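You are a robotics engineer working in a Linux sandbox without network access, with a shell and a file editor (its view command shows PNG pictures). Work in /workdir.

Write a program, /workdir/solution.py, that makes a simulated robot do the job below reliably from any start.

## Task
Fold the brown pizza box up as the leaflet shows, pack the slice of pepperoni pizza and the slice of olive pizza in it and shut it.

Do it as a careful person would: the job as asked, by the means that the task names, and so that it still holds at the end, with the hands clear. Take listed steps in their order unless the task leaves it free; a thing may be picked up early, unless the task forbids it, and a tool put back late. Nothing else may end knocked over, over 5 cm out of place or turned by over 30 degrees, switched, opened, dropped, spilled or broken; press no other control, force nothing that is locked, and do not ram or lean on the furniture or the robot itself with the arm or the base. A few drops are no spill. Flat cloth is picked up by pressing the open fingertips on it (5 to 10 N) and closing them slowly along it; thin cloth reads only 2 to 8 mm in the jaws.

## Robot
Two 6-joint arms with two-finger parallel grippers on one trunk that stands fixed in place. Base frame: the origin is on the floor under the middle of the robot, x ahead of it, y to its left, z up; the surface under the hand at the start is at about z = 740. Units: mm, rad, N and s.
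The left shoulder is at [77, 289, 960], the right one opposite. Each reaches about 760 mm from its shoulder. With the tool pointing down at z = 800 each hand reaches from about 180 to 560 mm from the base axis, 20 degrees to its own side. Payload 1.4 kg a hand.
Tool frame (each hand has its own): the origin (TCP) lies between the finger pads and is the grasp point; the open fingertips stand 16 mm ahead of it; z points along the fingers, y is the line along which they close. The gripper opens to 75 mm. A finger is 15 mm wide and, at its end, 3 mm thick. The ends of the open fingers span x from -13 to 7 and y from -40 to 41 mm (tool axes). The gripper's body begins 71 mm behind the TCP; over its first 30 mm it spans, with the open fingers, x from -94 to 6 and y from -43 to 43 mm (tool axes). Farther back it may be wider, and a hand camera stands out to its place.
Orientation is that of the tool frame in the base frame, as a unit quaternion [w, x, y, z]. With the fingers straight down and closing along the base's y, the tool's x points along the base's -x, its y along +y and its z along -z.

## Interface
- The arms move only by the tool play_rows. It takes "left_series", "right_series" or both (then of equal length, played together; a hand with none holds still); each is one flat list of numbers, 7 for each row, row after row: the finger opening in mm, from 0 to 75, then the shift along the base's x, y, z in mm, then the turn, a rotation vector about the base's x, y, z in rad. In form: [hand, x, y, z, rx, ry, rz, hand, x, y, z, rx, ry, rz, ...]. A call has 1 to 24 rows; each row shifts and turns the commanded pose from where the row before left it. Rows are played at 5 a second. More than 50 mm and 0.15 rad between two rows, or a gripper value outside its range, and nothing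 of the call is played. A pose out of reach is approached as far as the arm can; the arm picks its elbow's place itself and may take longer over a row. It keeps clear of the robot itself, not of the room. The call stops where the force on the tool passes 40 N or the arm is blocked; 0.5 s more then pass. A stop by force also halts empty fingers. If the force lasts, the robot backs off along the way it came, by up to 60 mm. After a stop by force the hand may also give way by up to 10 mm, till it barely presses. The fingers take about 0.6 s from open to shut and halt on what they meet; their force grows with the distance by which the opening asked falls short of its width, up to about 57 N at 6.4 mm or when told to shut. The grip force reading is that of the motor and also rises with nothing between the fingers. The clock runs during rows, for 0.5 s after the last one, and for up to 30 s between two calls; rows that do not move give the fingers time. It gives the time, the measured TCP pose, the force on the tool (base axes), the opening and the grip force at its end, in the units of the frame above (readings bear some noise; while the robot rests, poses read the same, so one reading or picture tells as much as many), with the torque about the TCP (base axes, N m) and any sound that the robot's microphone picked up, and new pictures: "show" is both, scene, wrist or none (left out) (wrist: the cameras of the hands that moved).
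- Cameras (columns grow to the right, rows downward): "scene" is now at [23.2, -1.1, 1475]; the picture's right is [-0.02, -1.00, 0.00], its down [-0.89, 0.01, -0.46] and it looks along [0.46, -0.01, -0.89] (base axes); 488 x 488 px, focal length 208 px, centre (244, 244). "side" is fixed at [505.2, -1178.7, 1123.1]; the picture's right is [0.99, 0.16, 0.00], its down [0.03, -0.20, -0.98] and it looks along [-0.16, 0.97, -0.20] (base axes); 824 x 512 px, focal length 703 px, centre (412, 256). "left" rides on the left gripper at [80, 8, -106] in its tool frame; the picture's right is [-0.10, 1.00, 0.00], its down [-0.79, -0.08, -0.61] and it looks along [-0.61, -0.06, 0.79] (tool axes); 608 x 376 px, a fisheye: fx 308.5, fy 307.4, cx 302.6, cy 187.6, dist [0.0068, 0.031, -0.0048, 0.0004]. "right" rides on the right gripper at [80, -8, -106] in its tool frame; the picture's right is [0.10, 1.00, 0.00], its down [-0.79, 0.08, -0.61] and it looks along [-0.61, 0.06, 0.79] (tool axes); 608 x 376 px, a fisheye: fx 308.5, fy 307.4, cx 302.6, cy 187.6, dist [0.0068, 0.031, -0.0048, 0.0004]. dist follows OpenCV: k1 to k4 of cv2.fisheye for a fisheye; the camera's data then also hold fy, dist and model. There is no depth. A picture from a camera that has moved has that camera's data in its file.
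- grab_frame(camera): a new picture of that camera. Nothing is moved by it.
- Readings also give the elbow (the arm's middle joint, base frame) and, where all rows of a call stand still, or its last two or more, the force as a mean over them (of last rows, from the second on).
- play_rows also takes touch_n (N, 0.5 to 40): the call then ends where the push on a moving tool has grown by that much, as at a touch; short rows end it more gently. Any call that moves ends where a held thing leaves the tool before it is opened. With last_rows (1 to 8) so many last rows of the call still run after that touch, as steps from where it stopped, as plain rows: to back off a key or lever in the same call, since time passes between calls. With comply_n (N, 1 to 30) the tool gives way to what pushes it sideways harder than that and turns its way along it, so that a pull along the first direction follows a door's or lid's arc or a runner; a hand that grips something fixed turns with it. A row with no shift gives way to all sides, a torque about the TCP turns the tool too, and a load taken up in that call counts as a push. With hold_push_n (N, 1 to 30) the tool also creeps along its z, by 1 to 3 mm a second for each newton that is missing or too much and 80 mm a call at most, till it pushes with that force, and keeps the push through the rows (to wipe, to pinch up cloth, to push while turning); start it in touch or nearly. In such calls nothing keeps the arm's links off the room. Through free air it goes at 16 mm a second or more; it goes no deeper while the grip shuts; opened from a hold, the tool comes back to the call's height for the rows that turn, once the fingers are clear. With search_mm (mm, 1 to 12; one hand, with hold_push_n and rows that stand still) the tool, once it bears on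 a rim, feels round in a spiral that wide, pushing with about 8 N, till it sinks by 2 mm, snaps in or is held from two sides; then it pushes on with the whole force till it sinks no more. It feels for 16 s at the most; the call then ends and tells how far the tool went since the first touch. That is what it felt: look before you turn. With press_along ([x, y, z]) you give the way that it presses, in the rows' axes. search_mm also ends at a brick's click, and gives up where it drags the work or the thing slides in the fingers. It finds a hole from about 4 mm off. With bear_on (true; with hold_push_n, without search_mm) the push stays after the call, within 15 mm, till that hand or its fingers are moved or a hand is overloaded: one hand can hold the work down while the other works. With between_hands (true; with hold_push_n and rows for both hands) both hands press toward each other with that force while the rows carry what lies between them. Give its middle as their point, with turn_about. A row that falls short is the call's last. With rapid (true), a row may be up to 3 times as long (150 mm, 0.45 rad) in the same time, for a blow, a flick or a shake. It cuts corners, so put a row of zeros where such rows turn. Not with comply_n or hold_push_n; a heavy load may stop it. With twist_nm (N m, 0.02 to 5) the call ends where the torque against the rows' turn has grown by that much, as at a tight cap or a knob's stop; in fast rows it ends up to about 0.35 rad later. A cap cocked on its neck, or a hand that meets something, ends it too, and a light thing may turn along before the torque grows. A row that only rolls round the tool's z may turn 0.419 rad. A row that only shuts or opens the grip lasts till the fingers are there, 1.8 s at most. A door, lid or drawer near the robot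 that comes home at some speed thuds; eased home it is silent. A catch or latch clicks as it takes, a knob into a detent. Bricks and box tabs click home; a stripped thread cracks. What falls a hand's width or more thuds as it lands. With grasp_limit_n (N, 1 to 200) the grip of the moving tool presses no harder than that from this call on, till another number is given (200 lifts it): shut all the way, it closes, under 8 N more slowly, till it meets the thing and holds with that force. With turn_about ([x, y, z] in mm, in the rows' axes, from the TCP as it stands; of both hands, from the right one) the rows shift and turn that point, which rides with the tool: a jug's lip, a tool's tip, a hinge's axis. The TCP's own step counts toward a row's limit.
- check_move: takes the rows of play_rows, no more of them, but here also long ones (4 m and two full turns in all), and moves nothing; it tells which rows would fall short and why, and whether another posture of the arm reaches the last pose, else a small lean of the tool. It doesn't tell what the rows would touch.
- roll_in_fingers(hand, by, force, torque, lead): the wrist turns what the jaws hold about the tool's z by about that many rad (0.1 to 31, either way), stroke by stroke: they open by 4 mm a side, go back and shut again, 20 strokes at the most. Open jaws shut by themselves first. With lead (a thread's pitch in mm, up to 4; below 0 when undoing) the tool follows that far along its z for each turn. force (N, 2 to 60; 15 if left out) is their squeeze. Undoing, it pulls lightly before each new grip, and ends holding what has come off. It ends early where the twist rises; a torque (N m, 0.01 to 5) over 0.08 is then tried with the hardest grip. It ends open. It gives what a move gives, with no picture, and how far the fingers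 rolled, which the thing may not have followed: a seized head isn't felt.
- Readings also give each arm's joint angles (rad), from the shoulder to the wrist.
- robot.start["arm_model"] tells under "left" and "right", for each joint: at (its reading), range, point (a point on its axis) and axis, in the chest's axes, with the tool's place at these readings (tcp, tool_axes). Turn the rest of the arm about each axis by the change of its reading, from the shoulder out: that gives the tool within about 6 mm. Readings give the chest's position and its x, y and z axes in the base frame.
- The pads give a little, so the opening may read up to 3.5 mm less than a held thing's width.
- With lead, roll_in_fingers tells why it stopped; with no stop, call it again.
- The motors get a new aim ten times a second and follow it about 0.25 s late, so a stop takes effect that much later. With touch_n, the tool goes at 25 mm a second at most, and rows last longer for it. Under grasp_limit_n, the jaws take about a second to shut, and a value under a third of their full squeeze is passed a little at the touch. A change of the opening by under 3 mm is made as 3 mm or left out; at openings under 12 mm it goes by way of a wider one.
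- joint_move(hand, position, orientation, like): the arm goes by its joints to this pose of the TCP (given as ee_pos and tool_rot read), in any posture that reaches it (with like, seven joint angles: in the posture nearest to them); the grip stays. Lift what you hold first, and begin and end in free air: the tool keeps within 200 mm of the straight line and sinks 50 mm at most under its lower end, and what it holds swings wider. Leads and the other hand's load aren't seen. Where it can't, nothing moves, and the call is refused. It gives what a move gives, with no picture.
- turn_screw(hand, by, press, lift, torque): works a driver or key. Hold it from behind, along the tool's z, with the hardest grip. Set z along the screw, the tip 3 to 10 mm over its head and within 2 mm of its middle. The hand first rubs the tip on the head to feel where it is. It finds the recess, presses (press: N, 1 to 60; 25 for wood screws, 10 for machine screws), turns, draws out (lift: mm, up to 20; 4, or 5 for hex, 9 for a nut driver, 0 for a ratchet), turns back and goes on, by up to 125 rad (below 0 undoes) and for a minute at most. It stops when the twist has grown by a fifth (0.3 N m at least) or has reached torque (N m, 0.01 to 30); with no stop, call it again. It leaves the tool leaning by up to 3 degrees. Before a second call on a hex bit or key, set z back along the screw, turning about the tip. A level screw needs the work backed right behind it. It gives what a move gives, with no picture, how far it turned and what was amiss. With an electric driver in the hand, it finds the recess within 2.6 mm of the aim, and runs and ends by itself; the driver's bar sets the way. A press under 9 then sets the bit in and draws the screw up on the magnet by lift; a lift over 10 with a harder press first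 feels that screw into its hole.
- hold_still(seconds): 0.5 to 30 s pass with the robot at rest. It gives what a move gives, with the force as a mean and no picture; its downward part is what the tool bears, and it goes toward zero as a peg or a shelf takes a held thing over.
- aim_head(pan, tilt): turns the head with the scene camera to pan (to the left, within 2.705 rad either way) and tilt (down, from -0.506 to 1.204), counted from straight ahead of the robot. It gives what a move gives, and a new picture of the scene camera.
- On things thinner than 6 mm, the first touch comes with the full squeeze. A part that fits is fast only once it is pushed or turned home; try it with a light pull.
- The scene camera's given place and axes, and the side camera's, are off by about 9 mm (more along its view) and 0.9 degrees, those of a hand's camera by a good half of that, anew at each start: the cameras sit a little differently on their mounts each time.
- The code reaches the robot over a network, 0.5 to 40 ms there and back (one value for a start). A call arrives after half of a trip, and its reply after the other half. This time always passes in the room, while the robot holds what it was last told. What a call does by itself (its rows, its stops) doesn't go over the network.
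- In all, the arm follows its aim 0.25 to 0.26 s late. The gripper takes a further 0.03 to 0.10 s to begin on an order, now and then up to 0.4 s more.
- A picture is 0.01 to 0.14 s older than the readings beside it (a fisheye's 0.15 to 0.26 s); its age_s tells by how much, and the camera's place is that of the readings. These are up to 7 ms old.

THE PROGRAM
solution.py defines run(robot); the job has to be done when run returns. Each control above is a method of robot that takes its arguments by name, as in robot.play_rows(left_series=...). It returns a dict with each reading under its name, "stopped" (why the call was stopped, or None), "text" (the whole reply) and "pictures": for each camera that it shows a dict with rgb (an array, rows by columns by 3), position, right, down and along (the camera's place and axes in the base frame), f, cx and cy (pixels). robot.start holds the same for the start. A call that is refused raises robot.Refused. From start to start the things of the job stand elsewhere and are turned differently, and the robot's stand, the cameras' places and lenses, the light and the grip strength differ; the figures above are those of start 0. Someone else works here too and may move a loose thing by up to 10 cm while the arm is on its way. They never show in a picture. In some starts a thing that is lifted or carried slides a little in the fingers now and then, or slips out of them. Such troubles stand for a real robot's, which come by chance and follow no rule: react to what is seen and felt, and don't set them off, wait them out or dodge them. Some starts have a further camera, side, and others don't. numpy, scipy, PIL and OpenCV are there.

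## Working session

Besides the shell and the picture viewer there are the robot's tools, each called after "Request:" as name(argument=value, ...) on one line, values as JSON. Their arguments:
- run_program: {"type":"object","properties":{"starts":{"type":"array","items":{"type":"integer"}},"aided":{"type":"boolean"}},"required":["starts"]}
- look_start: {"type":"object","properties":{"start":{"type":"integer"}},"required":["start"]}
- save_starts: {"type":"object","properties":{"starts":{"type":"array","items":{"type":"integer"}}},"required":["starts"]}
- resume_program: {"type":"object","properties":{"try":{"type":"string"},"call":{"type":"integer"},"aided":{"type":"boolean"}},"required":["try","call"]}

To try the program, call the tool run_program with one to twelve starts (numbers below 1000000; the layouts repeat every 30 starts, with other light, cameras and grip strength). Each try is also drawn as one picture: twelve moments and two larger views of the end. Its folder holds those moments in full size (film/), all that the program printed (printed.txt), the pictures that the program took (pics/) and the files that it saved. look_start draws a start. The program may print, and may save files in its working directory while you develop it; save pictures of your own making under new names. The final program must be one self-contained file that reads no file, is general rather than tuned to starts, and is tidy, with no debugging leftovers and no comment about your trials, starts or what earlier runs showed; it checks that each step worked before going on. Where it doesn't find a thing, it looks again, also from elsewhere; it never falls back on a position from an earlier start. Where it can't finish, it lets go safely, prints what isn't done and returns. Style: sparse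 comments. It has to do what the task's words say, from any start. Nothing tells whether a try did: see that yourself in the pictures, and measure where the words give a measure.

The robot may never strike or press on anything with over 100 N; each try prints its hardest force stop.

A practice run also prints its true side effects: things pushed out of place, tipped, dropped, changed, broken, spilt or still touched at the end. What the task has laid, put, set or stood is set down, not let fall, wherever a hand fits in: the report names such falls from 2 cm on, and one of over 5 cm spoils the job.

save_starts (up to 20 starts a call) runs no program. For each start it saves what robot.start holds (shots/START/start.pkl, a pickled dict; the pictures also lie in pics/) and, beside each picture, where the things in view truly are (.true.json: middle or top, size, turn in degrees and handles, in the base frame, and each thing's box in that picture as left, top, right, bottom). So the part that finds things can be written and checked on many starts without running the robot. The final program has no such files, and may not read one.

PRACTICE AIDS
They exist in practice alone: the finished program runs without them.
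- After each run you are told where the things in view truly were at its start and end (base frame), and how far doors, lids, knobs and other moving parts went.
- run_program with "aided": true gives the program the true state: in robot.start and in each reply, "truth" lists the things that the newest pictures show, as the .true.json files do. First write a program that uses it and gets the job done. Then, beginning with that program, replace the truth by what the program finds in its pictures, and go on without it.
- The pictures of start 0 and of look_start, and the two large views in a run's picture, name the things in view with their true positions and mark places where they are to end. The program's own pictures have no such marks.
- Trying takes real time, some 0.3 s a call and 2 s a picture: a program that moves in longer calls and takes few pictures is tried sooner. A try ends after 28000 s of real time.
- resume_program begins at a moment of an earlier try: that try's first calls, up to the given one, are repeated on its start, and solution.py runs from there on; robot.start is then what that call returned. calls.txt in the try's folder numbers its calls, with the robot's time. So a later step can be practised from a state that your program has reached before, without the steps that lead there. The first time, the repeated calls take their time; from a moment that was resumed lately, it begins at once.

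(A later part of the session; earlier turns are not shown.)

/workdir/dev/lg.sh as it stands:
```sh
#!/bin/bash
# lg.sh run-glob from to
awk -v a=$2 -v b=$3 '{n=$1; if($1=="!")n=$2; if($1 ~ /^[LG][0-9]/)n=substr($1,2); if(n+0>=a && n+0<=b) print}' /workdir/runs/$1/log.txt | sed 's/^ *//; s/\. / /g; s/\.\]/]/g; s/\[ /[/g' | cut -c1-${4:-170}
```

```bash
cd /workdir && sed -n 545,718p src/g_job.py; sed -n 800,888p src/g_job.py
```

```text
        return view

    def spot_slices(self, arm, kinds, near, span):
        view, found = self.slice_picture(arm), {}
        for kind in kinds:
            place, _ = find_slice(view, kind, self.floor_at(near), near, span)
            floor = self.floor_at(place)
            place, mark = find_slice(view, kind, floor, place, 30)
            rivals = [slice_score(view, other, floor)(place) for other in KINDS if other != kind]
            if mark > max(0.64, *rivals):
                found[kind] = place
        return found

    def find_slices(self):
        """Look for the slices on the board, in the box, and on the table round them."""
        ends = [self.board + turn(Z, self.board[2]) @ (far * Y) for far in (70, -70)]
        between = [self.board + (self.box.place - self.board) * share for share in (0.35, 0.65)]
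        likely = [self.board, self.box.place][::-1 if self.laid else 1]
        self.slices, tried = {}, []
        for again, spot in enumerate([*likely, *ends, *between] * 2):
            arm = self.hand_for(spot)
            self.park(self.other(arm))
            with suppress(OutOfReach):
                self.viewpoint(arm, 20 * Z, spot, tried * (again > 5), (140, 190))
                kinds = [*KINDS, UPTURNED] if again > 5 or UPTURNED in self.laid else KINDS
                missing = [kind for kind in kinds if kind not in self.slices]
                found = self.spot_slices(arm, missing, spot, 140)
                if CARD in map(self.floor_at, found.values()):
                    self.glance(arm)
                self.slices.update(found)
                tried.append(arm.q)
            if len(self.slices) >= len(KINDS):
                break
        return dict(list(self.slices.items())[:len(KINDS)])

    def pack(self):
        places = self.find_slices()
        inside = {kind: within(self.box.place, place) for kind, place in places.items()}
        packed = [kind for kind in places if room_in_box(inside[kind]) > -1
                  and (kind in self.laid or not fingers_fit(inside[kind]))]
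        if len(packed) == len(KINDS):
            return True
        kinds = [kind for kind in places if kind not in packed]
        if not kinds:
            raise Failed("a slice isn't in sight")
        kinds = [kind for kind in kinds if self.floor_at(places[kind]) == CARD] or kinds
        berths = free_berths(inside[packed[0]] if packed else None)
        if not berths:
            berths, kinds = free_berths(None), packed
        grips = Server.ways()
        marks = {(arm, kind): self.planner.rate(arm, grips, places[kind])[0]
                 for arm in self.arms.values() for kind in kinds}
        arm, kind = max(marks, key=lambda key: marks[key].max())
        best = marks[arm, kind].max()
        if best < -11 and any(self.rake(far, places[far])
                              for far in sorted(kinds, key=lambda k: places[k][0])):
            return False
        ways = [Server(*grip.grip, berth, -mark - room / 2) for berth, room in berths
                for grip, mark in zip(grips, marks[arm, kind]) if mark > best - 7]
        if not ways:
            raise Failed("a slice is out of reach")
        self.serve(*self.prepare(ways, enough=-8, teams=[(arm,)]), kind, places[kind])
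        return False

    def sight(self, arm, kind, place, floor):
        """The exact place of a slice that lies just under the fingers, or squashed between them."""
        view = self.still_picture(arm) if arm.load else self.slice_picture(arm)
        fits = [gauge_slice(view, kind, place, floor, squash)
                for squash in ((0.9, 0.83) if arm.load else (0.99,))]
        found, mark = max(fits, key=lambda fit: fit[1])
        if mark < 0.69 - self.planner.caution / 100 or norm((found - place)[:2]) > 18:
            raise Failed("the slice has moved")
        return found

    def check_hold(self, arm, way, kind, allowed=20):
        """Note how far the slice has slid in the fingers, unless the camera sees it edge on."""
        self.play()
        if way.grip[1] < 20:
            p, r = arm.pose()
            spin = r @ way.r.T
            x, y, z = p - spin @ way.p
            place = vec(x, y, np.arctan2(spin[1, 0], spin[0, 0]))
            slid = within(place, self.sight(arm, kind, place, z - TABLE))
            way.slip(slid)
            if abs(slid[1]) > allowed:
                raise Failed("the slice hangs loose")

    def serve(self, arm, way, kind, seen):
        self.visit(arm, way.hover(self.floor_at(seen)), seen)
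        place = self.spot_slices(arm, [kind], seen, 100).get(kind)
        if place is None or apart(seen, place) > 35:
            return
        self.take(arm, way, kind, place)
        self.visit(arm, way.entering(80))
        self.look(arm)
        with suppress(Failed):
            self.check_hold(arm, way, kind)
        if arm.width < 15:
            raise Failed("the slice has slipped out")
        self.move(arm, way.entering(40), step=12)
        self.move(arm, way.pose(37, 0, way.berth), step=5)
        self.settle(arm, 3.5)
        self.lay(arm, way, self.box.place + turn(Z, self.box.place[2]) @ way.berth)
        self.laid.add(kind)
        self.box.loosen(3)
        self.glance(arm)

    def take(self, arm, way, kind, place):
        floor = self.floor_at(place)
        gape = 57 if floor == CARD and not way.grip[0] else 65
        for height in (32, 18):
            self.move(arm, way.pose(floor + height, gape), place, step=10)
            self.settle(arm, 2)
            place = self.sight(arm, kind, place, floor)
        self.move(arm, way.pose(floor + 15, gape), place)
        self.move(arm, way.pose(floor, gape), place, step=4)
        self.settle(arm, 2.5)
        if arm.lag()[2] < 0:
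            arm.shift((arm.lag()[2] - 1) * Z, rows=3)
        self.laid.discard(kind)
        self.nip(arm)
        # Fingertips that drag on the board stop short of the slice.
        self.move(arm, way.pose(floor + 4, 0), place, rows=3)
        self.nip(arm)
        if arm.width < 20:
            raise Failed("the fingers missed the slice")
        arm.load = way, place
        self.move(arm, way.pose(floor + 20, 0), place, step=4)
        self.check_hold(arm, way, kind, 5.5 + self.planner.caution / 2)
        self.move(arm, way.pose(80, 0), place, step=12)

    def lay(self, arm, way, place):
        floor = self.floor_at(place)
        self.move(arm, way.pose(floor + 9, 0), place, step=10)
        self.settle(arm, 2)
        self.move(arm, way.pose(floor + 1, 0), place, step=3)
        self.play()
        arm.load = None
        arm.grip(arm.width + 12)
        self.play()
        self.move(arm, way.pose(floor + 20, arm.opening), place, step=7)
        self.move(arm, way.pose(85, arm.opening), place, step=15)

    def rake(self, kind, place):
        """Draw a slice over the board toward the arm; tells whether there was room for that."""
        arm = self.hand_for(place)
        middle = placed(place, vec(0, 12, 0)[None])[0]
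        nearest = np.clip(within(self.board, arm.chain.foot), 42 - BOARD, BOARD - 42) * vec(1, 1, 0)
        away = middle - placed(self.board, nearest[None])[0]
        frame = vec(*middle[:2], np.arctan2(away[1], away[0]))
        rim = (placed(place, SLICE_RIM) - middle) @ turn(Z, frame[2])
        edge = rim[np.abs(rim[:, 1]) < 16, 0].max() - 2
        ways = Raker.ways(edge, min(norm(away), 110))
        marks = self.planner.rate(arm, ways, frame)[0]
        gain = away @ unit(middle - arm.chain.foot)
        if gain < 15 or marks.max() < -60 or self.floor_at(place) < BOARD[2]:
            return False
        way = ways[marks.argmax()]
        self.park(self.other(arm))
        self.visit(arm, way.pose(way.start, 52), frame)
        for height in (52, 18):
            self.move(arm, way.pose(way.start, height), frame, step=8)
            if apart(self.spot_slices(arm, [kind], place, 100).get(kind, place), place) > 30:
                break
        else:
            self.move(arm, way.pose(way.start), frame, step=4)
            self.settle(arm)
            self.move(arm, way.pose(way.end), frame, step=6)
            self.move(arm, way.pose(way.end + 8, 8), frame)
        arm.shift(50 * Z)
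        self.play()
        return True

    def shut(self):
        """Put back what is held, and lift the fingers off the work."""
        for arm in self.arms.values():
            if arm.rows:
                arm.forget_plan()
        for arm in sorted(self.arms.values(), key=lambda arm: -arm.width):
            if arm.load:
                self.nip(arm)
            if arm.load and arm.width > 15:
                (way, place), (p, r) = arm.load, arm.pose()
                if norm(p[:2] - place[:2]) > 40:
                    self.move(arm, Pose(vec(*p[:2], 85), r), np.zeros(3), step=12)
                    self.visit(arm, way.pose(80, 0), place)
                    self.settle(arm, 3)
                self.lay(arm, way, place)
            arm.load = None
            if self.room(arm, arm.q_plan) < -5:
                arm.retreat()
            self.play(grasp_limit_n=20)

    def achieve(self, tries, step, *details):
        self.planner.caution, lost = 0, False
        for _ in range(tries):
            try:
                if lost:
                    self.let_go()
                    if step != self.survey:
                        self.find_again()
                lost = False
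                if step(*details):
                    return True
            except TROUBLES as trouble:
                self.report(trouble)
                lost = True
        return False

    @contextmanager
    def trying(self):
        """After a move that fails, go on with the fingers clear of the work."""
        try:
            yield
        except TROUBLES as trouble:
            self.report(trouble)
            self.let_go()

    def report(self, trouble):
        print("Trouble:", trouble)
        cramped = isinstance(trouble, OutOfReach)
        self.planner.caution = 0 if cramped else min(self.planner.caution + 5, 12)

    def finish(self):
        for _ in range(3):
            with suppress(*TROUBLES):
                self.let_go()
                for arm in self.arms.values():
                    self.park(arm)
                return

    def make_room(self):
        self.prepare(Roller.ways(), SideHolder.ways(), enough=-11)
        return True

    def raise_side(self):
        sides = [hinge for hinge in SIDES if hinge not in self.walls]
        hinge = max(sides, key=lambda side: self.planner.choose([Creaser.ways(side)])[0])
        if self.crease(hinge, 48.2, 142, 72):
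            self.walls.append(hinge)
        return len(self.walls) == 2

    def check_ears(self):
        arm = self.hand_for(placed(self.box.place, 80 * Y[None])[0])
        self.park(self.other(arm))
        self.inspect(arm, vec(0, 80, 25), *BACK_EARS)
        return all(self.box.angle(ear) > 80 or self.fold_ear(ear, 80) for ear in BACK_EARS)

    def steps(self):
        yield "find the things", 4, self.survey
        yield "raise the side walls", 14, self.raise_side
        yield "make room for the front wall", 4, self.make_room
        for ear in FRONT_EARS + BACK_EARS:
            yield f"fold the {ear[0]}s in", 6, self.fold_ear, ear, 76
        yield "roll the front wall over", 5, self.fold_front
        yield "press its tabs home", 4, self.latch
        yield "keep the back ears in", 5, self.check_ears
        for wing in WINGS:
            yield "raise the lid's wings", 6, self.crease, wing, 38, 180, 84
        yield "raise the lid's flap", 5, self.crease, "flap", 39, 115, 48
        yield "raise the back wall", 5, self.raise_back
        yield "pack the slices", 14, self.pack
        yield "shut the lid", 6, self.shut
```

```bash
cd /workdir && cat src/d_rig.py; sed -n "$(grep -n 'class Server' src/e_moves.py | cut -d: -f1),$(grep -n 'class Raker' src/e_moves.py | cut -d: -f1)p" src/e_moves.py
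```

```text
def attitude(heading, lean=(0, 0), pitch=0):
    """The tool pointing down; the wrist goes over by lean, and back from its heading by pitch."""
    over = rot_exp(rad(vec(-lean[1], lean[0], 0)))
    return over @ turn(Z, rad(heading)) @ DOWN @ turn(Y, -rad(pitch))


def block(p, r, low, high):
    low, high = vec(*low), vec(*high)
    return p + r @ (low + high) / 2, r, (high - low) / 2


def gap(balls, radii, blocks):
    """The least distance between each stack of balls and some blocks."""
    least = np.full(balls.shape[:-2], 1e3)
    for centre, r, half in blocks:
        d = np.abs((balls - centre) @ r) - half
        far = norm(np.maximum(d, 0), axis=-1) + np.minimum(d.max(-1), 0) - radii
        least = np.minimum(least, far.min(-1))
    return least


def gap_between(a, b):
    square = dot(a, a)[..., None] + dot(b, b)[..., None, :] - 2 * a @ b.swapaxes(-1, -2)
    return (np.sqrt(np.abs(square)) - Chain.RADII[:, None] - Chain.RADII).min((-1, -2))


def card_blocks(frames):
    return [block(p, r, PANELS[name][3].min(0) - 1.4 * Z, PANELS[name][3].max(0) + 1.4 * Z)
            for name, (p, r) in frames.items()]


TRUNK = [block(np.zeros(3), np.eye(3), (-165, -435, 793), (165, 435, 860)),
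         block(np.zeros(3), np.eye(3), (-100, -350, 860), (105, 350, 1500))]
TOP = block(np.zeros(3), np.eye(3), (0, -1e3, 0), (1e3, 1e3, TABLE))
SOFT = 3
PARKED = vec(-0.7, 0.05, 1.75, 1.34, 1.57, -0.7)
FINGER = np.vstack([grid((8, -8), (-2, 5), [2]), grid((8, -52), (-2, 24), [-48]),
                    grid((8, -94), (-2, 36), [-68])])


class Rig:
    """Both arms and the cameras."""

    def __init__(self, robot):
        self.robot = robot
        self.left, self.right = Arm(robot.start, "left"), Arm(robot.start, "right")
        self.arms = {"left": self.left, "right": self.right}
        self.box = Tracker(self.arms)
        self.things, self.edge, self.clicks = [], (np.zeros(3), -X), 0
        self.random = np.random.default_rng(1)

    def other(self, arm):
        return self.right if arm is self.left else self.left

    def room(self, arm, q):
        """How much more than the usual distance the arm keeps from everything."""
        other, true = self.other(arm), arm.balls(q)
        told = arm.chain.balls(q, arm.opening)
        return np.min([
            gap(told[..., :-6, :], Chain.RADII[:-6], TRUNK) - 22,
            gap_between(told, other.chain.balls(other.last_aim(), other.opening)) - 35,
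            gap_between(true, other.balls(other.q_plan)) - 25,
            gap(true, Chain.RADII, [TOP, *self.things, *card_blocks(self.box.frames())]) - 30],
            axis=0)

    def route(self, arm, goal):
        """Plan a clear way to some joint angles."""
        start, share = arm.q_plan, np.linspace(0, 1, 16)[:, None]
        ends = np.minimum(self.room(arm, np.array([start, goal])) - 3, 0)
        allowed = np.r_[ends[0] * (1 - share[:, 0]), ends[1] * share[:, 0]]
        for spread in (0.1, 0.25, 0.5, 0.8):
            stray = self.random.normal(0, spread, (120, 6)) * self.random.random((120, 1)) ** 0.5
            stray[0] = 0
            via = np.clip((start + goal) / 2 + stray, arm.chain.low + 0.25, arm.chain.high - 0.25)
            ways = np.concatenate([start + (via - start)[:, None] * share,
                                   via[:, None] + (goal - via)[:, None] * share], 1)
            clear = (self.room(arm, ways) >= allowed).all(1)
            if clear.any():
                best = via[np.where(clear, norm(stray, axis=1), np.inf).argmin()]
                for a, b in ((start, best), (best, goal)):
                    count = int(np.abs(b - a).max() / 0.1) + 1
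                    for t in np.arange(1, count + 1) / count:
                        arm.add(a + (b - a) * t)
                return
        raise Failed(f"there is no clear way for the {arm.side} arm")

    def play(self, **options):
        while any(arm.rows for arm in self.arms.values()):
            moving = {arm: list(arm.rows) for arm in self.arms.values() if arm.rows}
            count = min(24, max(len(rows) for rows in moving.values()))
            series = {arm.side + "_series": arm.series(count) for arm in moving}
            try:
                reply = self.read(self.robot.play_rows(**series, **options))
            except self.robot.Refused as refusal:
                reply = {"stopped": str(refusal)}
            short = "".join(f"{key} {reply[key]}" for key in reply if "out of reach" in key)
            why = reply["stopped"] or short
            if why:
                row = self.row_to_resume(why)
                for arm in self.arms.values():
                    rest = moving.get(arm, [])[row - 1:] or [(arm.q_told, arm.opening)]
                    self.take_up(arm)
                    arm.resume(rest)
                if not row:
                    for arm in self.arms.values():
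                        arm.forget_plan()
                    raise Failed(why)

    def row_to_resume(self, why):
        """The row from which a call can go on, or 0; a hand too near the robot steps aside."""
        loose = re.search(r"row (\d+).*held thing left", why)
        if loose and not (self.left.load or self.right.load):
            return int(loose[1])
        near = re.search(
            r"(left|right) hand out of reach.*?row (\d+): the arm would meet the (\w+)", why)
        if near and norm(self.arms[near[1]].aside) < 15:
            arm = self.arms[near[1]]
            arm.aside = arm.aside + 6 * (arm.sign * Y if near[3] == "other" else X)
            return int(near[2])
        return 0

    def take_up(self, arm):
        """After a stop, tell the arm the pose that it has, so that its aim is known again."""
        arm.q_told = np.clip(arm.q, arm.chain.low + 0.03, arm.chain.high - 0.03)
        p, r = arm.told = arm.chain.pose(arm.q_told)
        with suppress(self.robot.Refused):
            self.read(self.robot.joint_move(
                hand=arm.side, position=(p - TIP * r[:, 2]).tolist(),
                like=np.insert(arm.q, 2, 0).tolist(),
                orientation=np.roll(Rotation.from_matrix(r).as_quat(), 1).tolist()))

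    def read(self, reply):
        for arm in self.arms.values():
            arm.read(reply)
        self.clicks += str(reply.get("heard")).count("click")
        return reply

    def settle(self, arm, within=1.5):
        self.play()
        for _ in range(3):
            if norm(arm.lag()) < within:
                break
            arm.trim()
            arm.wait(1)
            self.play()

    def insist(self, *arms):
        """Push a little harder where the card holds the fingers back."""
        self.play()
        for _ in range(2):
            if max(norm(arm.lag()) for arm in arms) < 3:
                break
            for arm in arms:
                force = np.clip(arm.push[:3] + arm.lag() * vec(0.17, 0.17, 0.35), -7, 7)
                arm.line(push=np.r_[force, arm.push[3:]])
                arm.wait(1)
            self.play()

    def clench(self, arm, force=200):
        """Shut the fingers till they meet something or each other."""
        for _ in range(8):
            before = arm.width
            arm.grip(0, 4)
            self.play(grasp_limit_n=force)
            if arm.width < 3.5 or abs(arm.width - before) < 1:
                break

    def nip(self, arm):
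        """Shut the fingers on something soft, in one unbroken call."""
        arm.grip(0, 16)
        self.play(grasp_limit_n=SOFT)

    def move(self, arm, pose, place=None, **pace):
        pose = pose.at(self.box.place if place is None else place)
        arm.line(pose.p, pose.r, pose.opening, pose.push, **pace)

    def travel(self, arm, goal, **options):
        self.route(arm, goal)
        self.play(**options)
        if arm.aside.any():
            arm.aside = np.zeros(3)
            arm.wait(1)
            self.play()

    def visit(self, arm, pose, place=None):
        pose = pose.at(self.box.place if place is None else place)
        goal, room = arm.solve(pose.p, pose.r)
        if room < -0.25:
            raise Failed(f"a pose is out of the {arm.side} arm's reach")
        arm.push, arm.opening = np.zeros(6), pose.opening
        self.play()
        self.travel(arm, goal, grasp_limit_n=SOFT if arm.load else 200)

    def park(self, arm):
        if np.abs(arm.q_plan - PARKED).max() > 0.02:
            arm.push = np.zeros(6)
            self.travel(arm, PARKED)

    def picture(self, camera):
        """A new picture, in which the robot's own parts are marked."""
        view = self.box.aim(View(self.robot.grab_frame(camera=camera)["pictures"][camera], camera))
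        around = unit(grid(*[(-1, 0, 1)] * 3))
        if camera == "scene":
            centre, _, half = TRUNK[0]
            view.paint(view.free, centre + np.sign(around) * (half + vec(8, 8, -20)) - 20 * Z, 0)
        for arm in self.arms.values():
            p, r = arm.pose()
            for side in (1, -1):
                view.paint(view.free, p + (FINGER + arm.width / 2 * Y) * vec(1, side, 1) @ r.T, 0)
            view.paint(view.free, p + grid((8, -45, -96), (-68, 0, 68), (-68, -90)) @ r.T, 0)
            if arm.side != camera:
                balls = arm.balls(arm.q)[:, None] + around * (Chain.RADII[:, None, None] + 4)
                upper = arm.chain.frames(arm.q)[2][1:3, None] + 48 * around
                hand = balls[8:13], balls[12:15], balls[[12, 15, 16, 17]]
                for part in (*hand, balls[17:23], upper):
                    view.paint(view.free, part.reshape(-1, 3), 0)
        return view
class Server:
    """Takes a slice by its cut sides, next to its centre of weight, and lays it in the box."""

    def __init__(self, flip, pitch, lean, berth=None, cost=0):
        self.grip, self.berth = (flip, pitch, lean), berth
        self.r = attitude(flip - 90, (lean, 0), pitch)
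        low = 3 + 5 * abs(np.sin(rad(pitch))) + 18 * abs(np.sin(rad(lean)))
        self.p = vec(0, 5 + pitch / 6 if flip else 11 - pitch / 6, low - CARD / 2)
        self.cost = cost or pitch ** 2 / 100 + max(0, 8 - pitch) / 6 + lean ** 2 / 14 + flip / 120

    @classmethod
    def ways(cls):
        return [cls(*way) for way in grid((0, 180), range(-16, 41, 8), range(-12, 13, 4))]

    def pose(self, floor, opening, place=(0, 0, 0)):
        """In the frame in which the slice has that place."""
        spin = turn(Z, place[2])
        return Pose(vec(*place[:2], floor) + spin @ self.p, spin @ self.r, opening)

    def hover(self, floor):
        return self.pose(floor + 12, 70).off(-55 * self.r[:, 2])

    def entering(self, height):
        """Nearer to the middle of the box, clear of its walls."""
        return self.pose(height, 0, self.berth * vec(0.6, 0.6, 1))

    def slip(self, by):
        self.p, self.r = (self.p - by * vec(1, 1, 0)) @ turn(Z, by[2]), turn(Z, -by[2]) @ self.r

    def keys(self):
        if self.berth is None:
            return [self.hover(BOARD[2]), self.pose(BOARD[2], 70), self.pose(85, 70)]
        return [self.pose(CARD, 56, self.berth), self.pose(85, 56, self.berth), self.entering(80)]


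class Raker:
```

```bash
cd /workdir && dev/lg.sh 117_start238 645 682 230
```

```text
645 take:2519 r[-40 -275 47] lag[-1 -0.6 0.2] w64.1 g0.1 F[-1 -0 0] |  392 139 741 14.0 0
646 sight:2473 r[-40 -275 47] lag[-1 -0.7 0.2] w64.1 g0.2 F[-0 -0 0] |  392 139 741 14.0 0
G647 pepperoni 0.93 sq0.99 floor 12 moved [0.4 -0.5  0.1] err [-6.3  2.7 -1.2] 12.0 0
648 take:2519 r[-44 -275 35] lag[2.3 0 -1 ] w64.1 g0.1 F[0 0 1] |  392 139 741 14.0 0
649 take:2519 r[-41 -274 34] lag[-1 -0.9 -0.1] w64.1 g0.1 F[-1 -0 1] |  392 139 741 14.0 0
650 sight:2473 r[-40 -274 34] lag[-1.5 -1 -0.1] w64.1 g0.0 F[-0 -0 1] |  392 139 741 14.0 0
G651 pepperoni 0.93 sq0.99 floor 12 moved [-0  -0.5  1 ] err [-6.5  3.2 -0.2] 12.0 0
652 take:2523 r[-41 -274 15] lag[-0.4 -0.9 0.3] w64.1 g0.6 F[-1 -0 2] |  392 139 741 14.0 0
653 nip:1224 r[-41 -274 15] lag[-0.1 -0.4 0.7] w42.8 g3.7 F[-0 -0 2] |  392 139 741 14.0 0
654 nip:1224 r[-48 -277 17] lag[6.3 1.8 2.5] w42.7 g2.9 F[0 0 -2] |  392 139 741 14.0 0
655 check_hold:2483 r[-46 -275 32] lag[5 0.8 3.9] w42.7 g2.4 F[-0 -0 -2] |  392 139 741 14.0 0
656 sight:2473 r[-47 -276 32] lag[5.5 0.9 3.9] w42.7 g2.6 F[-0 -0 -1] |  392 139 741 14.0 0
G657 pepperoni 0.89 sq0.9 floor 29 moved [1.5  0.5 -0.2] err [-8.4  2.2 -0.1] 29.0 1
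G657 pepperoni 0.85 sq0.83 floor 29 moved [1.6  0.5 -0.6] err [-8.5  2.1 -0.5] 29.0 1
658 serve:2500 r[-43 -275 80] lag[2.9 0.6 3.6] w42.7 g2.3 F[-1 -0 -1] |  392 139 741 14.0 0
659 travel:1232 r[-18 -13 82] lag[3 2.6 4.5] w42.7 g3.0 F[-3 -1 -1] |  392 139 741 14.0 0
660 serve:2501 r[-20 -13 82] lag[4.5 3.3 4.6] w42.7 g2.6 F[-2 -2 -1] |  392 139 741 14.0 0
L661 r ok0.60 e[-1.9  0.1  0.2] 
662 sight:2473 r[-20 -13 81] lag[4.5 3.3 4.6] w42.7 g2.9 F[-2 -2 -0] |  392 139 741 14.0 0
G663 pepperoni 0.86 sq0.9 floor 79 moved [-0.5  0.2 -0.9] err [-1.2  2.9 -1 ] 76.0 1
G663 pepperoni 0.81 sq0.83 floor 79 moved [-0.4 -0  -0.2] err [-1.3  3  -0.4] 76.0 1
664 serve:2508 r[-29 -12 39] lag[-1.6 -0.9 1.9] w42.7 g2.3 F[2 2 0] |  392 139 741 14.0 0
665 lay:2541 r[-32 -13 10] lag[1.1 -0.5 5.2] w42.7 g2.5 F[-0 1 0] |  392 139 741 14.0 0
! 666 stopped in row 2 (right hand): the force on the tool passed its limit at 40 N (the readings are from after the
666 lay:2541 r[-33 -15 5] lag[1.4 0.5 8.2] w42.7 g2.7 F[-0 -1 -0] |  392 139 741 14.0 0
! 668 FAILED stopped in row 2 (right hand): the force on the to pack:2468 serve:2509 lay:2842 lay:2541 settle:1198 play:2804 play:1160
669 nip:1224 r[-33 -15 6] lag[0 0 0] w42.7 g2.4 F[0 -0 1] |  392 139 741 14.0 0
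670 let_go:2673 r[-34 -18 81] lag[1.1 3.1 4.1] w42.7 g2.9 F[1 -0 -1] |  392 139 741 14.0 0
671 travel:1232 r[-48 -275 77] lag[8.9 2.5 6.8] w42.7 g2.1 F[1 1 -1] |  392 139 741 14.0 0
672 let_go:2674 r[-45 -275 81] lag[4.5 1.8 2.7] w42.7 g2.0 F[-1 0 -2] |  392 139 741 14.0 0
673 let_go:2674 r[-43 -274 83] lag[2.3 0.5 1 ] w42.7 g2.0 F[-1 -0 -2] |  392 139 741 14.0 0
! 674 stopped in row 5 (right hand): the held thing left the tool; the commanded pose is now the measured one
674 lay:2541 r[-39 -273 40] lag[-1.3 -0.9 -15.1] w30.1 g0.0 F[-0 -1 0] |  392 139 741 14.0 0
! 676 FAILED stopped in row 5 (right hand): the held thing left let_go:2675 lay:2842 lay:2541 settle:1192 play:2804 play:1160
677 nip:1224 r[-40 -273 39] lag[0 0 0] w0.4 g0.0 F[-0 0 -0] |  392 139 741 14.0 0
678 let_go:2679 r[-38 -275 116] lag[-4 -2 -2.1] w0.4 g0.1 F[0 1 -0] |  392 139 741 14.0 0
679 travel:1232 r[-305 -558 241] lag[-5.2 6.5 -6.5] w0.4 g0.1 F[1 -1 0] |  392 139 741 14.0 0
680 travel:1232 l[1 14 132] lag[-0.4 4.7 -1.7] w75.1 g0.1 F[-2 1 -0] |  392 139 741 14.0 0
681 inspect:1964 l[1 14 132] lag[-0.2 5.4 -1.6] w75.1 g0.1 F[-1 1 -0] |  392 139 741 14.0 0
L682 l ok0.63 e[-2.1  0.4  0.5] 
```

```bash
cd /workdir && dev/lg.sh 117_start219 672 740 200
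```

```text
673 travel:1232 r[-39 -407 82] lag[-0.5 -0.6 -1.1] w70.0 g0.0 F[0 0 1] |  357 144 741 -8.0 0
674 spot_slices:2410 r[-36 -406 82] lag[-3 -1.5 -1.4] w70.0 g0.1 F[1 1 -0] |  357 144 741 -8.0 0
676 take:2519 r[-31 -429 50] lag[-2.6 -2.5 -2.2] w63.9 g0.0 F[-0 0 0] |  357 144 741 -8.0 0
677 take:2519 r[-33 -432 48] lag[-1.1 0.2 0.2] w63.9 g0.2 F[-1 1 1] |  357 144 741 -8.0 0
678 sight:2473 r[-33 -432 48] lag[-1.2 0.7 0.2] w63.9 g0.1 F[-0 0 0] |  357 144 741 -8.0 0
G679 olive 0.86 sq0.99 floor 12 moved [0.9 -0.7  1.3] err [-3.4 -6.7  0.5] 12.0 0
680 take:2519 r[-35 -433 34] lag[0.6 1.3 -0.1] w63.9 g0.0 F[0 -0 1] |  357 144 741 -8.0 0
681 sight:2473 r[-33 -432 34] lag[-1.5 0.6 0 ] w63.9 g0.0 F[0 0 1] |  357 144 741 -8.0 0
G682 olive 0.83 sq0.99 floor 12 moved [-0.8  0.7 -0.9] err [-2.4 -7.1 -0.3] 12.0 0
683 take:2523 r[-34 -432 18] lag[-0.4 1 -1.8] w63.9 g0.1 F[-1 -1 4] |  357 144 741 -8.0 0
684 nip:1224 r[-28 -430 17] lag[-5.9 -1 -3.1] w48.3 g2.4 F[-1 1 5] |  357 144 741 -8.0 0
685 nip:1224 r[-30 -431 21] lag[-3.8 -0.5 -0.9] w48.3 g2.8 F[-0 0 -2] |  357 144 741 -8.0 0
686 check_hold:2483 r[-29 -430 38] lag[-5 -1.3 -1.6] w48.3 g3.1 F[-0 1 -2] |  357 144 741 -8.0 0
687 sight:2473 r[-31 -431 38] lag[-3.3 -0.7 -1.6] w48.3 g3.0 F[-0 0 -1] |  357 144 741 -8.0 0
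G688 olive 0.74 sq0.9 floor 35 moved [2.3 -6.1  0.4] err [-2.6 -1.8 -0.9] 30.0 6
G688 olive 0.72 sq0.83 floor 35 moved [2.3 -6.2  1.5] err [-2.6 -1.6  0.2] 30.0 6
! 688 FAILED the slice hangs loose pack:2468 serve:2499 take:2535 check_hold:2492
689 nip:1224 r[-31 -431 38] lag[-3.3 -0.7 -1.6] w48.3 g2.8 F[-0 -0 -2] |  357 144 741 -8.0 0
690 lay:2541 r[-27 -435 26] lag[-1.7 -0.7 -1.2] w48.3 g3.5 F[-1 0 1] |  357 144 741 -8.0 0
691 lay:2541 r[-26 -436 26] lag[-3.3 -0.2 -0.5] w48.3 g3.0 F[1 -0 -1] |  357 144 741 -8.0 0
692 lay:2541 r[-30 -437 25] lag[1.8 1.4 0.1] w48.3 g3.0 F[-0 1 0] |  357 144 741 -8.0 0
693 lay:2541 r[-31 -437 24] lag[2.3 0.5 0.9] w48.3 g3.2 F[0 -0 0] |  357 144 741 -8.0 0
694 lay:2543 r[-30 -436 18] lag[1.1 0.7 -0.9] w48.3 g2.4 F[1 1 0] |  357 144 741 -8.0 0
695 lay:2546 r[-34 -439 18] lag[5 3.2 -1.2] w60.0 g0.1 F[-1 -0 6] |  357 144 741 -8.0 0
696 let_go:2679 r[-20 -435 91] lag[-8.6 -0.7 -2.1] w60.2 g0.1 F[1 -0 -1] |  357 144 741 -8.0 0
697 travel:1232 r[-24 -634 232] lag[-2.6 0.9 -1.8] w60.2 g0.1 F[-2 2 -1] |  357 144 741 -8.0 0
698 travel:1232 l[-11 15 130] lag[1.6 2.2 0.9] w74.5 g0.0 F[0 0 0] |  357 144 741 -8.0 0
699 inspect:1964 l[-10 15 130] lag[0.5 2.3 0.9] w74.5 g0.1 F[1 -0 1] |  357 144 741 -8.0 0
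L700 l ok0.58 e[-1.2  2.3  0.2] 
701 travel:1232 l[-13 24 161] lag[-2.7 1.4 -2.1] w74.5 g0.1 F[0 -0 -0] |  357 144 741 -8.0 0
702 spot_slices:2410 l[-15 25 162] lag[-0.3 0.5 -2.4] w74.5 g0.1 F[-0 -0 -1] |  357 144 741 -8.0 0
704 find_slices:2435 l[-15 25 162] lag[-0.3 0.5 -2.4] w74.5 g0.0 F[-0 -0 -1] |  357 144 741 -8.0 0
L705 l ok0.56 e[-1   1.8  0.2] 
706 travel:1232 l[-163 315 230] lag[-0.1 -1.5 -2.2] w74.5 g0.0 F[1 1 -0] |  357 144 741 -8.0 0
707 travel:1232 r[-14 -418 160] lag[1.5 0.6 -0.7] w75.0 g0.0 F[2 0 -0] |  357 144 741 -8.0 0
708 spot_slices:2410 r[-12 -416 160] lag[-0.4 -0.7 -0.4] w75.0 g0.1 F[1 1 0] |  357 144 741 -8.0 0
711 travel:1232 r[-35 -410 83] lag[-0.4 -0.3 -1.6] w70.0 g0.0 F[0 0 -0] |  357 144 741 -8.0 0
712 spot_slices:2410 r[-33 -410 82] lag[-1.8 -0.7 -1.5] w70.0 g0.0 F[1 1 0] |  357 144 741 -8.0 0
714 take:2519 r[-30 -434 49] lag[0 -0.1 -0.6] w63.9 g0.1 F[-1 2 1] |  357 144 741 -8.0 0
715 sight:2473 r[-30 -434 49] lag[0 -0.1 -0.6] w63.9 g0.0 F[0 0 1] |  357 144 741 -8.0 0
G716 olive 0.87 sq0.99 floor 12 moved [-0.1 -0.7 -0 ] err [-2.2 -6.4 -1.1] 12.0 0
717 take:2519 r[-32 -436 35] lag[1.7 1.1 -0.8] w63.9 g0.1 F[-1 -0 0] |  357 144 741 -8.0 0
718 take:2519 r[-31 -435 34] lag[0.5 0.5 0.5] w63.9 g0.1 F[-0 -1 1] |  357 144 741 -8.0 0
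719 sight:2473 r[-30 -435 34] lag[-0 0.4 0.5] w63.9 g0.3 F[-0 -0 1] |  357 144 741 -8.0 0
G720 olive 0.84 sq0.99 floor 12 moved [0.3 0.8 0.4] err [-2.1 -7.2 -0.7] 12.0 0
721 take:2523 r[-31 -436 18] lag[0.9 1.1 -1.3] w63.9 g0.0 F[-0 0 5] |  357 144 741 -8.0 0
722 nip:1224 r[-23 -433 16] lag[-6.7 -1.4 -2.5] w44.5 g6.0 F[-1 0 9] |  357 144 741 -8.0 0
723 nip:1224 r[-25 -434 22] lag[-4.6 -0.9 -1.5] w44.5 g5.9 F[-0 0 -2] |  357 144 741 -8.0 0
724 check_hold:2483 r[-24 -434 38] lag[-5.7 -1.2 -1.4] w44.5 g7.0 F[1 -0 -1] |  357 144 741 -8.0 0
725 sight:2473 r[-26 -434 38] lag[-4.2 -0.7 -1.4] w44.5 g6.6 F[-0 0 -2] |  357 144 741 -8.0 0
G726 olive 0.76 sq0.9 floor 35 moved [1.7 -3.9  1.3] err [-1.5 -5.1  0.1] 33.0 2
G726 olive 0.79 sq0.83 floor 35 moved [1.9 -3.8  1.7] err [-1.6 -5.2  0.5] 33.0 2
727 serve:2500 r[-20 -435 86] lag[-6.3 -2.5 -1.4] w44.5 g6.6 F[-0 1 -2] |  357 144 741 -8.0 0
! 728 stopped in row 8 (right hand): the held thing left the tool; the commanded pose is now the measured one
728 travel:1232 r[35 -362 108] lag[-47.5 380 -22.3] w28.9 g0.0 F[-0 1 0] |  357 144 741 -8.0 0
! 730 FAILED stopped in row 8 (right hand): the held thing left pack:2468 serve:2500 visit:1245 travel:1232 play:2804 play:1160
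731 nip:1224 r[34 -362 108] lag[0 0 0] w0.0 g14.0 F[-0 0 0] |  357 144 741 -8.0 0
732 travel:1232 r[-28 -633 231] lag[-1.6 1.2 -1.3] w0.0 g13.2 F[1 0 -1] |  357 144 741 -8.0 0
733 travel:1232 l[-10 15 133] lag[1 1.4 -2.3] w74.5 g0.1 F[-0 0 1] |  357 144 741 -8.0 0
734 inspect:1964 l[-9 15 133] lag[-0.1 1.6 -2.3] w74.5 g0.0 F[0 0 1] |  357 144 741 -8.0 0
L735 l ok0.61 e[-0.3  2.1  0.4] 
736 travel:1232 l[-13 24 162] lag[-2.6 0.8 -2.9] w74.5 g0.1 F[0 -1 -1] |  357 144 741 -8.0 0
737 spot_slices:2410 l[-15 26 163] lag[0.2 -0.3 -3.2] w74.5 g0.1 F[-0 -0 -1] |  357 144 741 -8.0 0
739 find_slices:2435 l[-15 26 163] lag[0.2 -0.3 -3.2] w74.5 g0.1 F[-0 -0 -1] |  357 144 741 -8.0 0
L740 l ok0.56 e[-0.7  1.8  0.3] 
```

```bash
cd /workdir && dev/lg.sh 117_start212 593 612 170; echo; dev/lg.sh 117_start215 582 596 170; echo;  dev/lg.sh 117_start215 665 676 170; echo; dev/lg.sh 117_start235 608 624 170; echo; dev/lg.sh 117_start236 559 570 170
```

```text
G593 pepperoni 0.88 sq0.99 floor 12 moved [1  0.7 0.3] err [4.5 -5.2 -0.7] 12.0 0
594 take:2523 r[122 -311 17] lag[0.1 0.9 -0.5] w64.0 g0.1 F[1 1 -0] |  488 81 741 -5.0 0
595 nip:1224 r[123 -311 17] lag[-0.6 0.6 -1.7] w48.0 g3.7 F[-1 -0 1] |  488 81 741 -5.0 0
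596 nip:1224 r[122 -310 20] lag[0.1 0.4 1.1] w48.0 g3.7 F[1 0 -1] |  488 81 741 -5.0 0
597 check_hold:2483 r[121 -310 33] lag[1.4 0.4 3.8] w48.0 g3.9 F[-0 -0 -1] |  488 81 741 -5.0 0
598 serve:2500 r[123 -311 82] lag[-0.3 1 2.4] w48.0 g4.1 F[-0 0 -1] |  488 81 741 -5.0 0
! 599 stopped in row 8 (right hand): the held thing left the tool; the commanded pose is now the measured one
599 travel:1232 r[99 -193 86] lag[-86.8 174.1 -1.1] w32.4 g0.2 F[-1 -1 1] |  488 81 741 -5.0 0
! 601 FAILED stopped in row 8 (right hand): the held thing left pack:2468 serve:2500 visit:1245 travel:1232 play:2804 play:1160
602 nip:1224 r[99 -192 87] lag[-0.2 0.5 0 ] w0.0 g2.6 F[-0 0 -0] |  488 81 741 -5.0 0
603 travel:1232 r[-204 -591 235] lag[-1.7 0.2 -1 ] w0.0 g3.2 F[1 -0 1] |  488 81 741 -5.0 0
604 travel:1232 l[-32 41 118] lag[-0.1 -0.5 1.3] w74.9 g0.0 F[-1 0 -0] |  488 81 741 -5.0 0
605 inspect:1964 l[-32 41 118] lag[-0.5 -0.3 1.2] w74.9 g0.1 F[-2 1 -0] |  488 81 741 -5.0 0
L606 l ok0.65 e[-1.5  0.2 -0.2] 
607 travel:1232 l[-293 395 235] lag[-1.1 -5.3 -3.1] w74.9 g0.0 F[1 2 1] |  488 81 741 -5.0 0
608 travel:1232 r[83 -278 149] lag[0.1 -0.8 -2.2] w74.9 g0.1 F[-2 -1 -1] |  488 81 741 -5.0 0
609 spot_slices:2410 r[84 -278 149] lag[-1 -1.2 -1.9] w74.9 g0.1 F[-1 -0 -0] |  488 81 741 -5.0 0
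612 travel:1232 r[94 -214 83] lag[-1 1.3 -3.6] w69.8 g0.1 F[-2 -1 -0] |  488 81 741 -5.0 0

G582 olive 0.81 sq0.99 floor 12 moved [0.3  0.8 -0.2] err [4.8 -1.6 -0.7] 12.0 0
583 take:2523 r[-22 -401 18] lag[1.7 0.9 -0.9] w66.5 g0.0 F[-1 -0 4] |  404 139 741 -1.0 0
584 nip:1224 r[-18 -398 16] lag[-3.2 -2 -1.5] w34.6 g7.0 F[-1 -0 3] |  404 139 741 -1.0 0
585 nip:1224 r[-18 -399 22] lag[-2.5 -1.1 -0.6] w34.8 g7.5 F[0 0 -2] |  404 139 741 -1.0 0
586 check_hold:2483 r[-19 -399 37] lag[-1.5 -0.9 -0.2] w34.8 g7.6 F[-1 1 -2] |  404 139 741 -1.0 0
! 587 stopped in row 5 (right hand): the held thing left the tool; the commanded pose is now the measured one
587 serve:2500 r[-18 -399 86] lag[-2.6 -1.4 -0.9] w20.0 g0.0 F[-1 -0 -1] |  404 139 741 -1.0 0
! 589 FAILED stopped in row 5 (right hand): the held thing left pack:2468 serve:2500 visit:1244 play:2804 play:1160
590 nip:1224 r[-18 -398 87] lag[0 0 0] w0.0 g11.5 F[-0 -0 -0] |  404 139 741 -1.0 0
591 travel:1232 r[-160 -634 231] lag[0.5 2.9 0.2] w0.0 g12.0 F[-0 -0 -2] |  404 139 741 -1.0 0
592 travel:1232 l[-12 14 130] lag[3.7 2.9 0.5] w75.0 g0.1 F[-2 0 -0] |  404 139 741 -1.0 0
593 inspect:1964 l[-11 14 131] lag[1.8 2.9 -0.4] w75.0 g0.0 F[-2 1 0] |  404 139 741 -1.0 0
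L594 l ok0.50 e[0.6 1.9 0.1] 
595 travel:1232 l[-175 341 231] lag[-0.6 1.7 -2.8] w75.0 g0.0 F[-0 -0 0] |  404 139 741 -1.0 0
596 travel:1232 r[-56 -468 160] lag[2 -0.3 1.9] w74.7 g0.1 F[-0 1 0] |  404 139 741 -1.0 0

G665 pepperoni 0.90 sq0.99 floor 12 moved [0.2 0.9 1.3] err [3.7 -2.5  0.1] 12.0 0
666 take:2523 r[90 -446 17] lag[-0.6 -1.1 -0.8] w63.9 g0.1 F[-0 1 2] |  378 89 741 -11.0 0
667 nip:1224 r[93 -444 16] lag[-2.9 -3.2 -1.7] w48.4 g2.3 F[-0 0 2] |  378 89 741 -11.0 0
668 nip:1224 r[92 -445 20] lag[-2.3 -2.9 -0.3] w48.4 g2.1 F[0 0 -1] |  378 89 741 -11.0 0
! 669 stopped in row 5 (right hand): the held thing left the tool; the commanded pose is now the measured one
669 check_hold:2483 r[91 -446 39] lag[-1.6 -1.7 -2.5] w31.4 g0.0 F[0 -0 -0] |  378 89 741 -11.0 0
! 671 FAILED stopped in row 5 (right hand): the held thing left pack:2468 serve:2499 take:2535 check_hold:2483 play:2804 play:1160
672 nip:1224 r[92 -444 40] lag[0 0 0] w0.0 g24.6 F[0 0 0] |  378 89 741 -11.0 0
673 let_go:2679 r[90 -440 117] lag[-7.2 -1.7 -4.4] w0.0 g24.2 F[0 -0 -1] |  378 89 741 -11.0 0
674 travel:1232 r[-29 -593 233] lag[-4 3.6 -1.7] w0.0 g24.4 F[0 -0 -1] |  378 89 741 -11.0 0
675 travel:1232 l[-11 12 127] lag[1.8 4.4 3.4] w75.0 g0.1 F[-1 1 1] |  378 89 741 -11.0 0
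676 inspect:1964 l[-9 13 127] lag[0.5 3.8 3.3] w75.0 g0.0 F[-2 1 -0] |  378 89 741 -11.0 0

608 nip:1224 r[-167 -243 15] lag[0.3 -3.7 -0.6] w40.5 g2.7 F[-1 1 3] |  440 64 741 19.0 0
609 nip:1224 r[-165 -245 22] lag[-1.5 -2.4 -2 ] w40.5 g2.7 F[-0 0 -1] |  440 64 741 19.0 0
610 check_hold:2483 r[-165 -245 36] lag[-1.1 -1.8 -0.9] w40.5 g2.6 F[-1 0 -2] |  440 64 741 19.0 0
611 sight:2473 r[-166 -245 36] lag[-0.6 -1.8 -0.9] w40.5 g2.6 F[-0 0 -2] |  440 64 741 19.0 0
G612 pepperoni 0.91 sq0.9 floor 34 moved [1.4 -0.3 -0 ] err [5   0.6 -0.2] 35.0 0
G612 pepperoni 0.86 sq0.83 floor 34 moved [1.5 -0.3 -0.8] err [4.9  0.8 -1 ] 35.0 0
613 serve:2500 r[-164 -247 86] lag[-3.4 -0.9 -2.5] w40.5 g3.2 F[0 0 -2] |  440 64 741 19.0 0
! 614 stopped in row 12 (right hand): the held thing left the tool; the commanded pose is now the measured one
614 travel:1232 r[-58 -148 93] lag[43.8 134.9 -7.3] w24.0 g0.0 F[-0 -1 -1] |  440 64 741 19.0 0
! 616 FAILED stopped in row 12 (right hand): the held thing lef pack:2468 serve:2500 visit:1245 travel:1232 play:2804 play:1160
617 nip:1224 r[-58 -148 93] lag[0 0 0] w0.0 g0.2 F[-1 -0 -0] |  440 64 741 19.0 0
618 travel:1232 r[-368 -463 233] lag[2.6 -0.2 -2 ] w0.0 g0.0 F[1 -2 0] |  440 64 741 19.0 0
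619 travel:1232 l[2 12 129] lag[-0.6 6.9 1.7] w75.0 g0.0 F[-1 1 -1] |  440 64 741 19.0 0
620 inspect:1964 l[2 11 130] lag[-1.2 7.8 0.9] w75.0 g0.0 F[-2 2 -1] |  440 64 741 19.0 0
L621 l ok0.58 e[-0.9  3   0.6] 
622 travel:1232 l[-62 459 232] lag[1.2 -0.6 0.9] w75.0 g0.0 F[1 1 1] |  440 64 741 19.0 0
623 travel:1232 r[-193 -310 159] lag[-0.2 -0.5 2.1] w74.4 g0.1 F[1 1 1] |  440 64 741 19.0 0
624 spot_slices:2410 r[-193 -310 159] lag[-0.8 -0.7 2.1] w74.4 g0.1 F[-0 -0 1] |  440 64 741 19.0 0

559 take:2523 r[49 -290 19] lag[-2.6 -0.8 -3 ] w63.9 g0.0 F[-1 0 1] |  378 126 741 -4.0 0
560 take:2523 r[46 -291 15] lag[0.3 -0 0.8] w63.9 g0.1 F[-0 0 1] |  378 126 741 -4.0 0
561 nip:1224 r[46 -292 13] lag[0.6 0.9 2.6] w45.3 g1.5 F[-0 -0 1] |  378 126 741 -4.0 0
562 nip:1224 r[45 -292 18] lag[1.2 1.1 1.9] w41.4 g2.0 F[0 -0 -1] |  378 126 741 -4.0 0
! 563 stopped in row 4 (right hand): the held thing left the tool; the commanded pose is now the measured one
563 check_hold:2483 r[49 -290 38] lag[-2.3 -1.4 -2.3] w24.9 g0.0 F[-1 -0 -1] |  378 126 741 -4.0 0
! 565 FAILED stopped in row 4 (right hand): the held thing left pack:2468 serve:2499 take:2535 check_hold:2483 play:2804 play:1160
566 nip:1224 r[47 -290 37] lag[0 0 0] w0.0 g33.6 F[0 0 0] |  378 126 741 -4.0 0
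567 let_go:2679 r[53 -294 114] lag[-6 -0.9 -1.9] w0.0 g33.6 F[-1 1 -1] |  378 126 741 -4.0 0
568 travel:1232 r[-103 -615 229] lag[0.8 1.7 1.4] w0.0 g33.1 F[1 -1 0] |  378 126 741 -4.0 0
569 travel:1232 l[-10 16 131] lag[1.1 0.8 -0.5] w75.0 g0.1 F[-1 -0 0] |  378 126 741 -4.0 0
570 inspect:1964 l[-10 15 131] lag[1 1.7 -0.4] w75.0 g0.1 F[-2 1 -0] |  378 126 741 -4.0 0
```

```bash
cd /workdir && for r in 064 067 069 081 092 095 104 117; do n=$(ls -d runs/${r}_start* | wc -l); p=$(grep -l "STEP 14" runs/${r}_start*/log.txt 2>/dev/null | wc -l); echo "run $r: $n starts, $p reach pack"; grep -H "FAILED.*held thing.*\(serve\|lay\|take\)" runs/${r}_start*/log.txt | cut -c1-170; done; ls runs/117_start238; grep -n "STEP" runs/117_start238/log.txt | tail -3
```

```text
run 064: 8 starts, 3 reach pack
run 067: 8 starts, 7 reach pack
runs/067_start0/log.txt:! 687 FAILED stopped in row 10 (right hand): the held thing lef pack:2198 serve:2219 visit:1140 play:1077
runs/067_start6/log.txt:! 666 FAILED stopped in row 7 (right hand): the held thing left pack:2198 serve:2218 play:1077
runs/067_start6/log.txt:! 730 FAILED stopped in row 7 (right hand): the held thing left pack:2198 serve:2218 play:1077
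run 069: 6 starts, 5 reach pack
runs/069_start66/log.txt:! 773 FAILED stopped in row 21 (right hand): the held thing lef pack:2308 serve:2332 visit:1183 play:1120
run 081: 12 starts, 12 reach pack
runs/081_start99/log.txt:! 619 FAILED stopped in row 16 (right hand): the held thing lef pack:2372 serve:2399 visit:1213 travel:1200 play:2684 play:1135
runs/081_start99/log.txt:! 673 FAILED stopped in row 5 (right hand): the held thing left pack:2372 serve:2399 visit:1212 play:2684 play:1135
run 092: 12 starts, 12 reach pack
runs/092_start116/log.txt:! 595 FAILED stopped in row 8 (right hand): the held thing left pack:2387 serve:2414 visit:1213 travel:1200 play:2703 play:1135
runs/092_start117/log.txt:! 619 FAILED stopped in row 4 (right hand): the held thing left pack:2387 serve:2414 visit:1213 travel:1200 play:2703 play:1135
run 095: 6 starts, 5 reach pack
runs/095_start212/log.txt:! 731 FAILED stopped in row 15 (right hand): the held thing lef pack:2449 serve:2476 visit:1240 travel:1227 play:2774 play:1160
runs/095_start219/log.txt:! 583 FAILED stopped in row 10 (right hand): the held thing lef pack:2449 serve:2476 visit:1240 travel:1227 play:2774 play:1160
run 104: 12 starts, 7 reach pack
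run 117: 12 starts, 12 reach pack
runs/117_start212/log.txt:! 601 FAILED stopped in row 8 (right hand): the held thing left pack:2468 serve:2500 visit:1245 travel:1232 play:2804 play:1160
runs/117_start215/log.txt:! 589 FAILED stopped in row 5 (right hand): the held thing left pack:2468 serve:2500 visit:1244 play:2804 play:1160
runs/117_start215/log.txt:! 671 FAILED stopped in row 5 (right hand): the held thing left pack:2468 serve:2499 take:2535 check_hold:2483 play:2804 play:1160
runs/117_start219/log.txt:! 730 FAILED stopped in row 8 (right hand): the held thing left pack:2468 serve:2500 visit:1245 travel:1232 play:2804 play:1160
runs/117_start235/log.txt:! 616 FAILED stopped in row 12 (right hand): the held thing lef pack:2468 serve:2500 visit:1245 travel:1232 play:2804 play:1160
runs/117_start236/log.txt:! 565 FAILED stopped in row 4 (right hand): the held thing left pack:2468 serve:2499 take:2535 check_hold:2483 play:2804 play:1160
runs/117_start238/log.txt:! 676 FAILED stopped in row 5 (right hand): the held thing left let_go:2675 lay:2842 lay:2541 settle:1192 play:2804 play:1160
runs/117_start238/log.txt:! 718 FAILED stopped in row 5 (right hand): the held thing left pack:2468 serve:2500 visit:1244 play:2804 play:1160
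runs/117_start238/log.txt:! 759 FAILED stopped in row 5 (right hand): the held thing left pack:2468 serve:2500 visit:1244 play:2804 play:1160
runs/117_start238/log.txt:! 805 FAILED stopped in row 2 (right hand): the held thing left pack:2468 serve:2501 look:1935 glance:1930 box_picture:1920 still_picture:1915 p
calls.txt
ck1.key
ck1.pkl
ck10.key
ck10.pkl
ck11.key
ck11.pkl
ck12.key
ck12.pkl
ck13.key
ck13.pkl
ck14.key
ck14.pkl
ck15.key
ck15.pkl
ck2.key
ck2.pkl
ck3.key
ck3.pkl
ck4.key
ck4.pkl
ck5.key
ck5.pkl
ck6.key
ck6.pkl
ck7.5_418.key
ck7.5_418.pkl
ck7.key
ck7.pkl
ck8.key
ck8.pkl
ck9.key
ck9.pkl
film
film.png
log.txt
pics
printed.txt
solution.py
v
597:STEP 13 call 588 0s cpu57 raise the back wall
627:STEP 14 call 617 0s cpu59 pack the slices
971:STEP 15 call 911 0s cpu91 shut the lid
```

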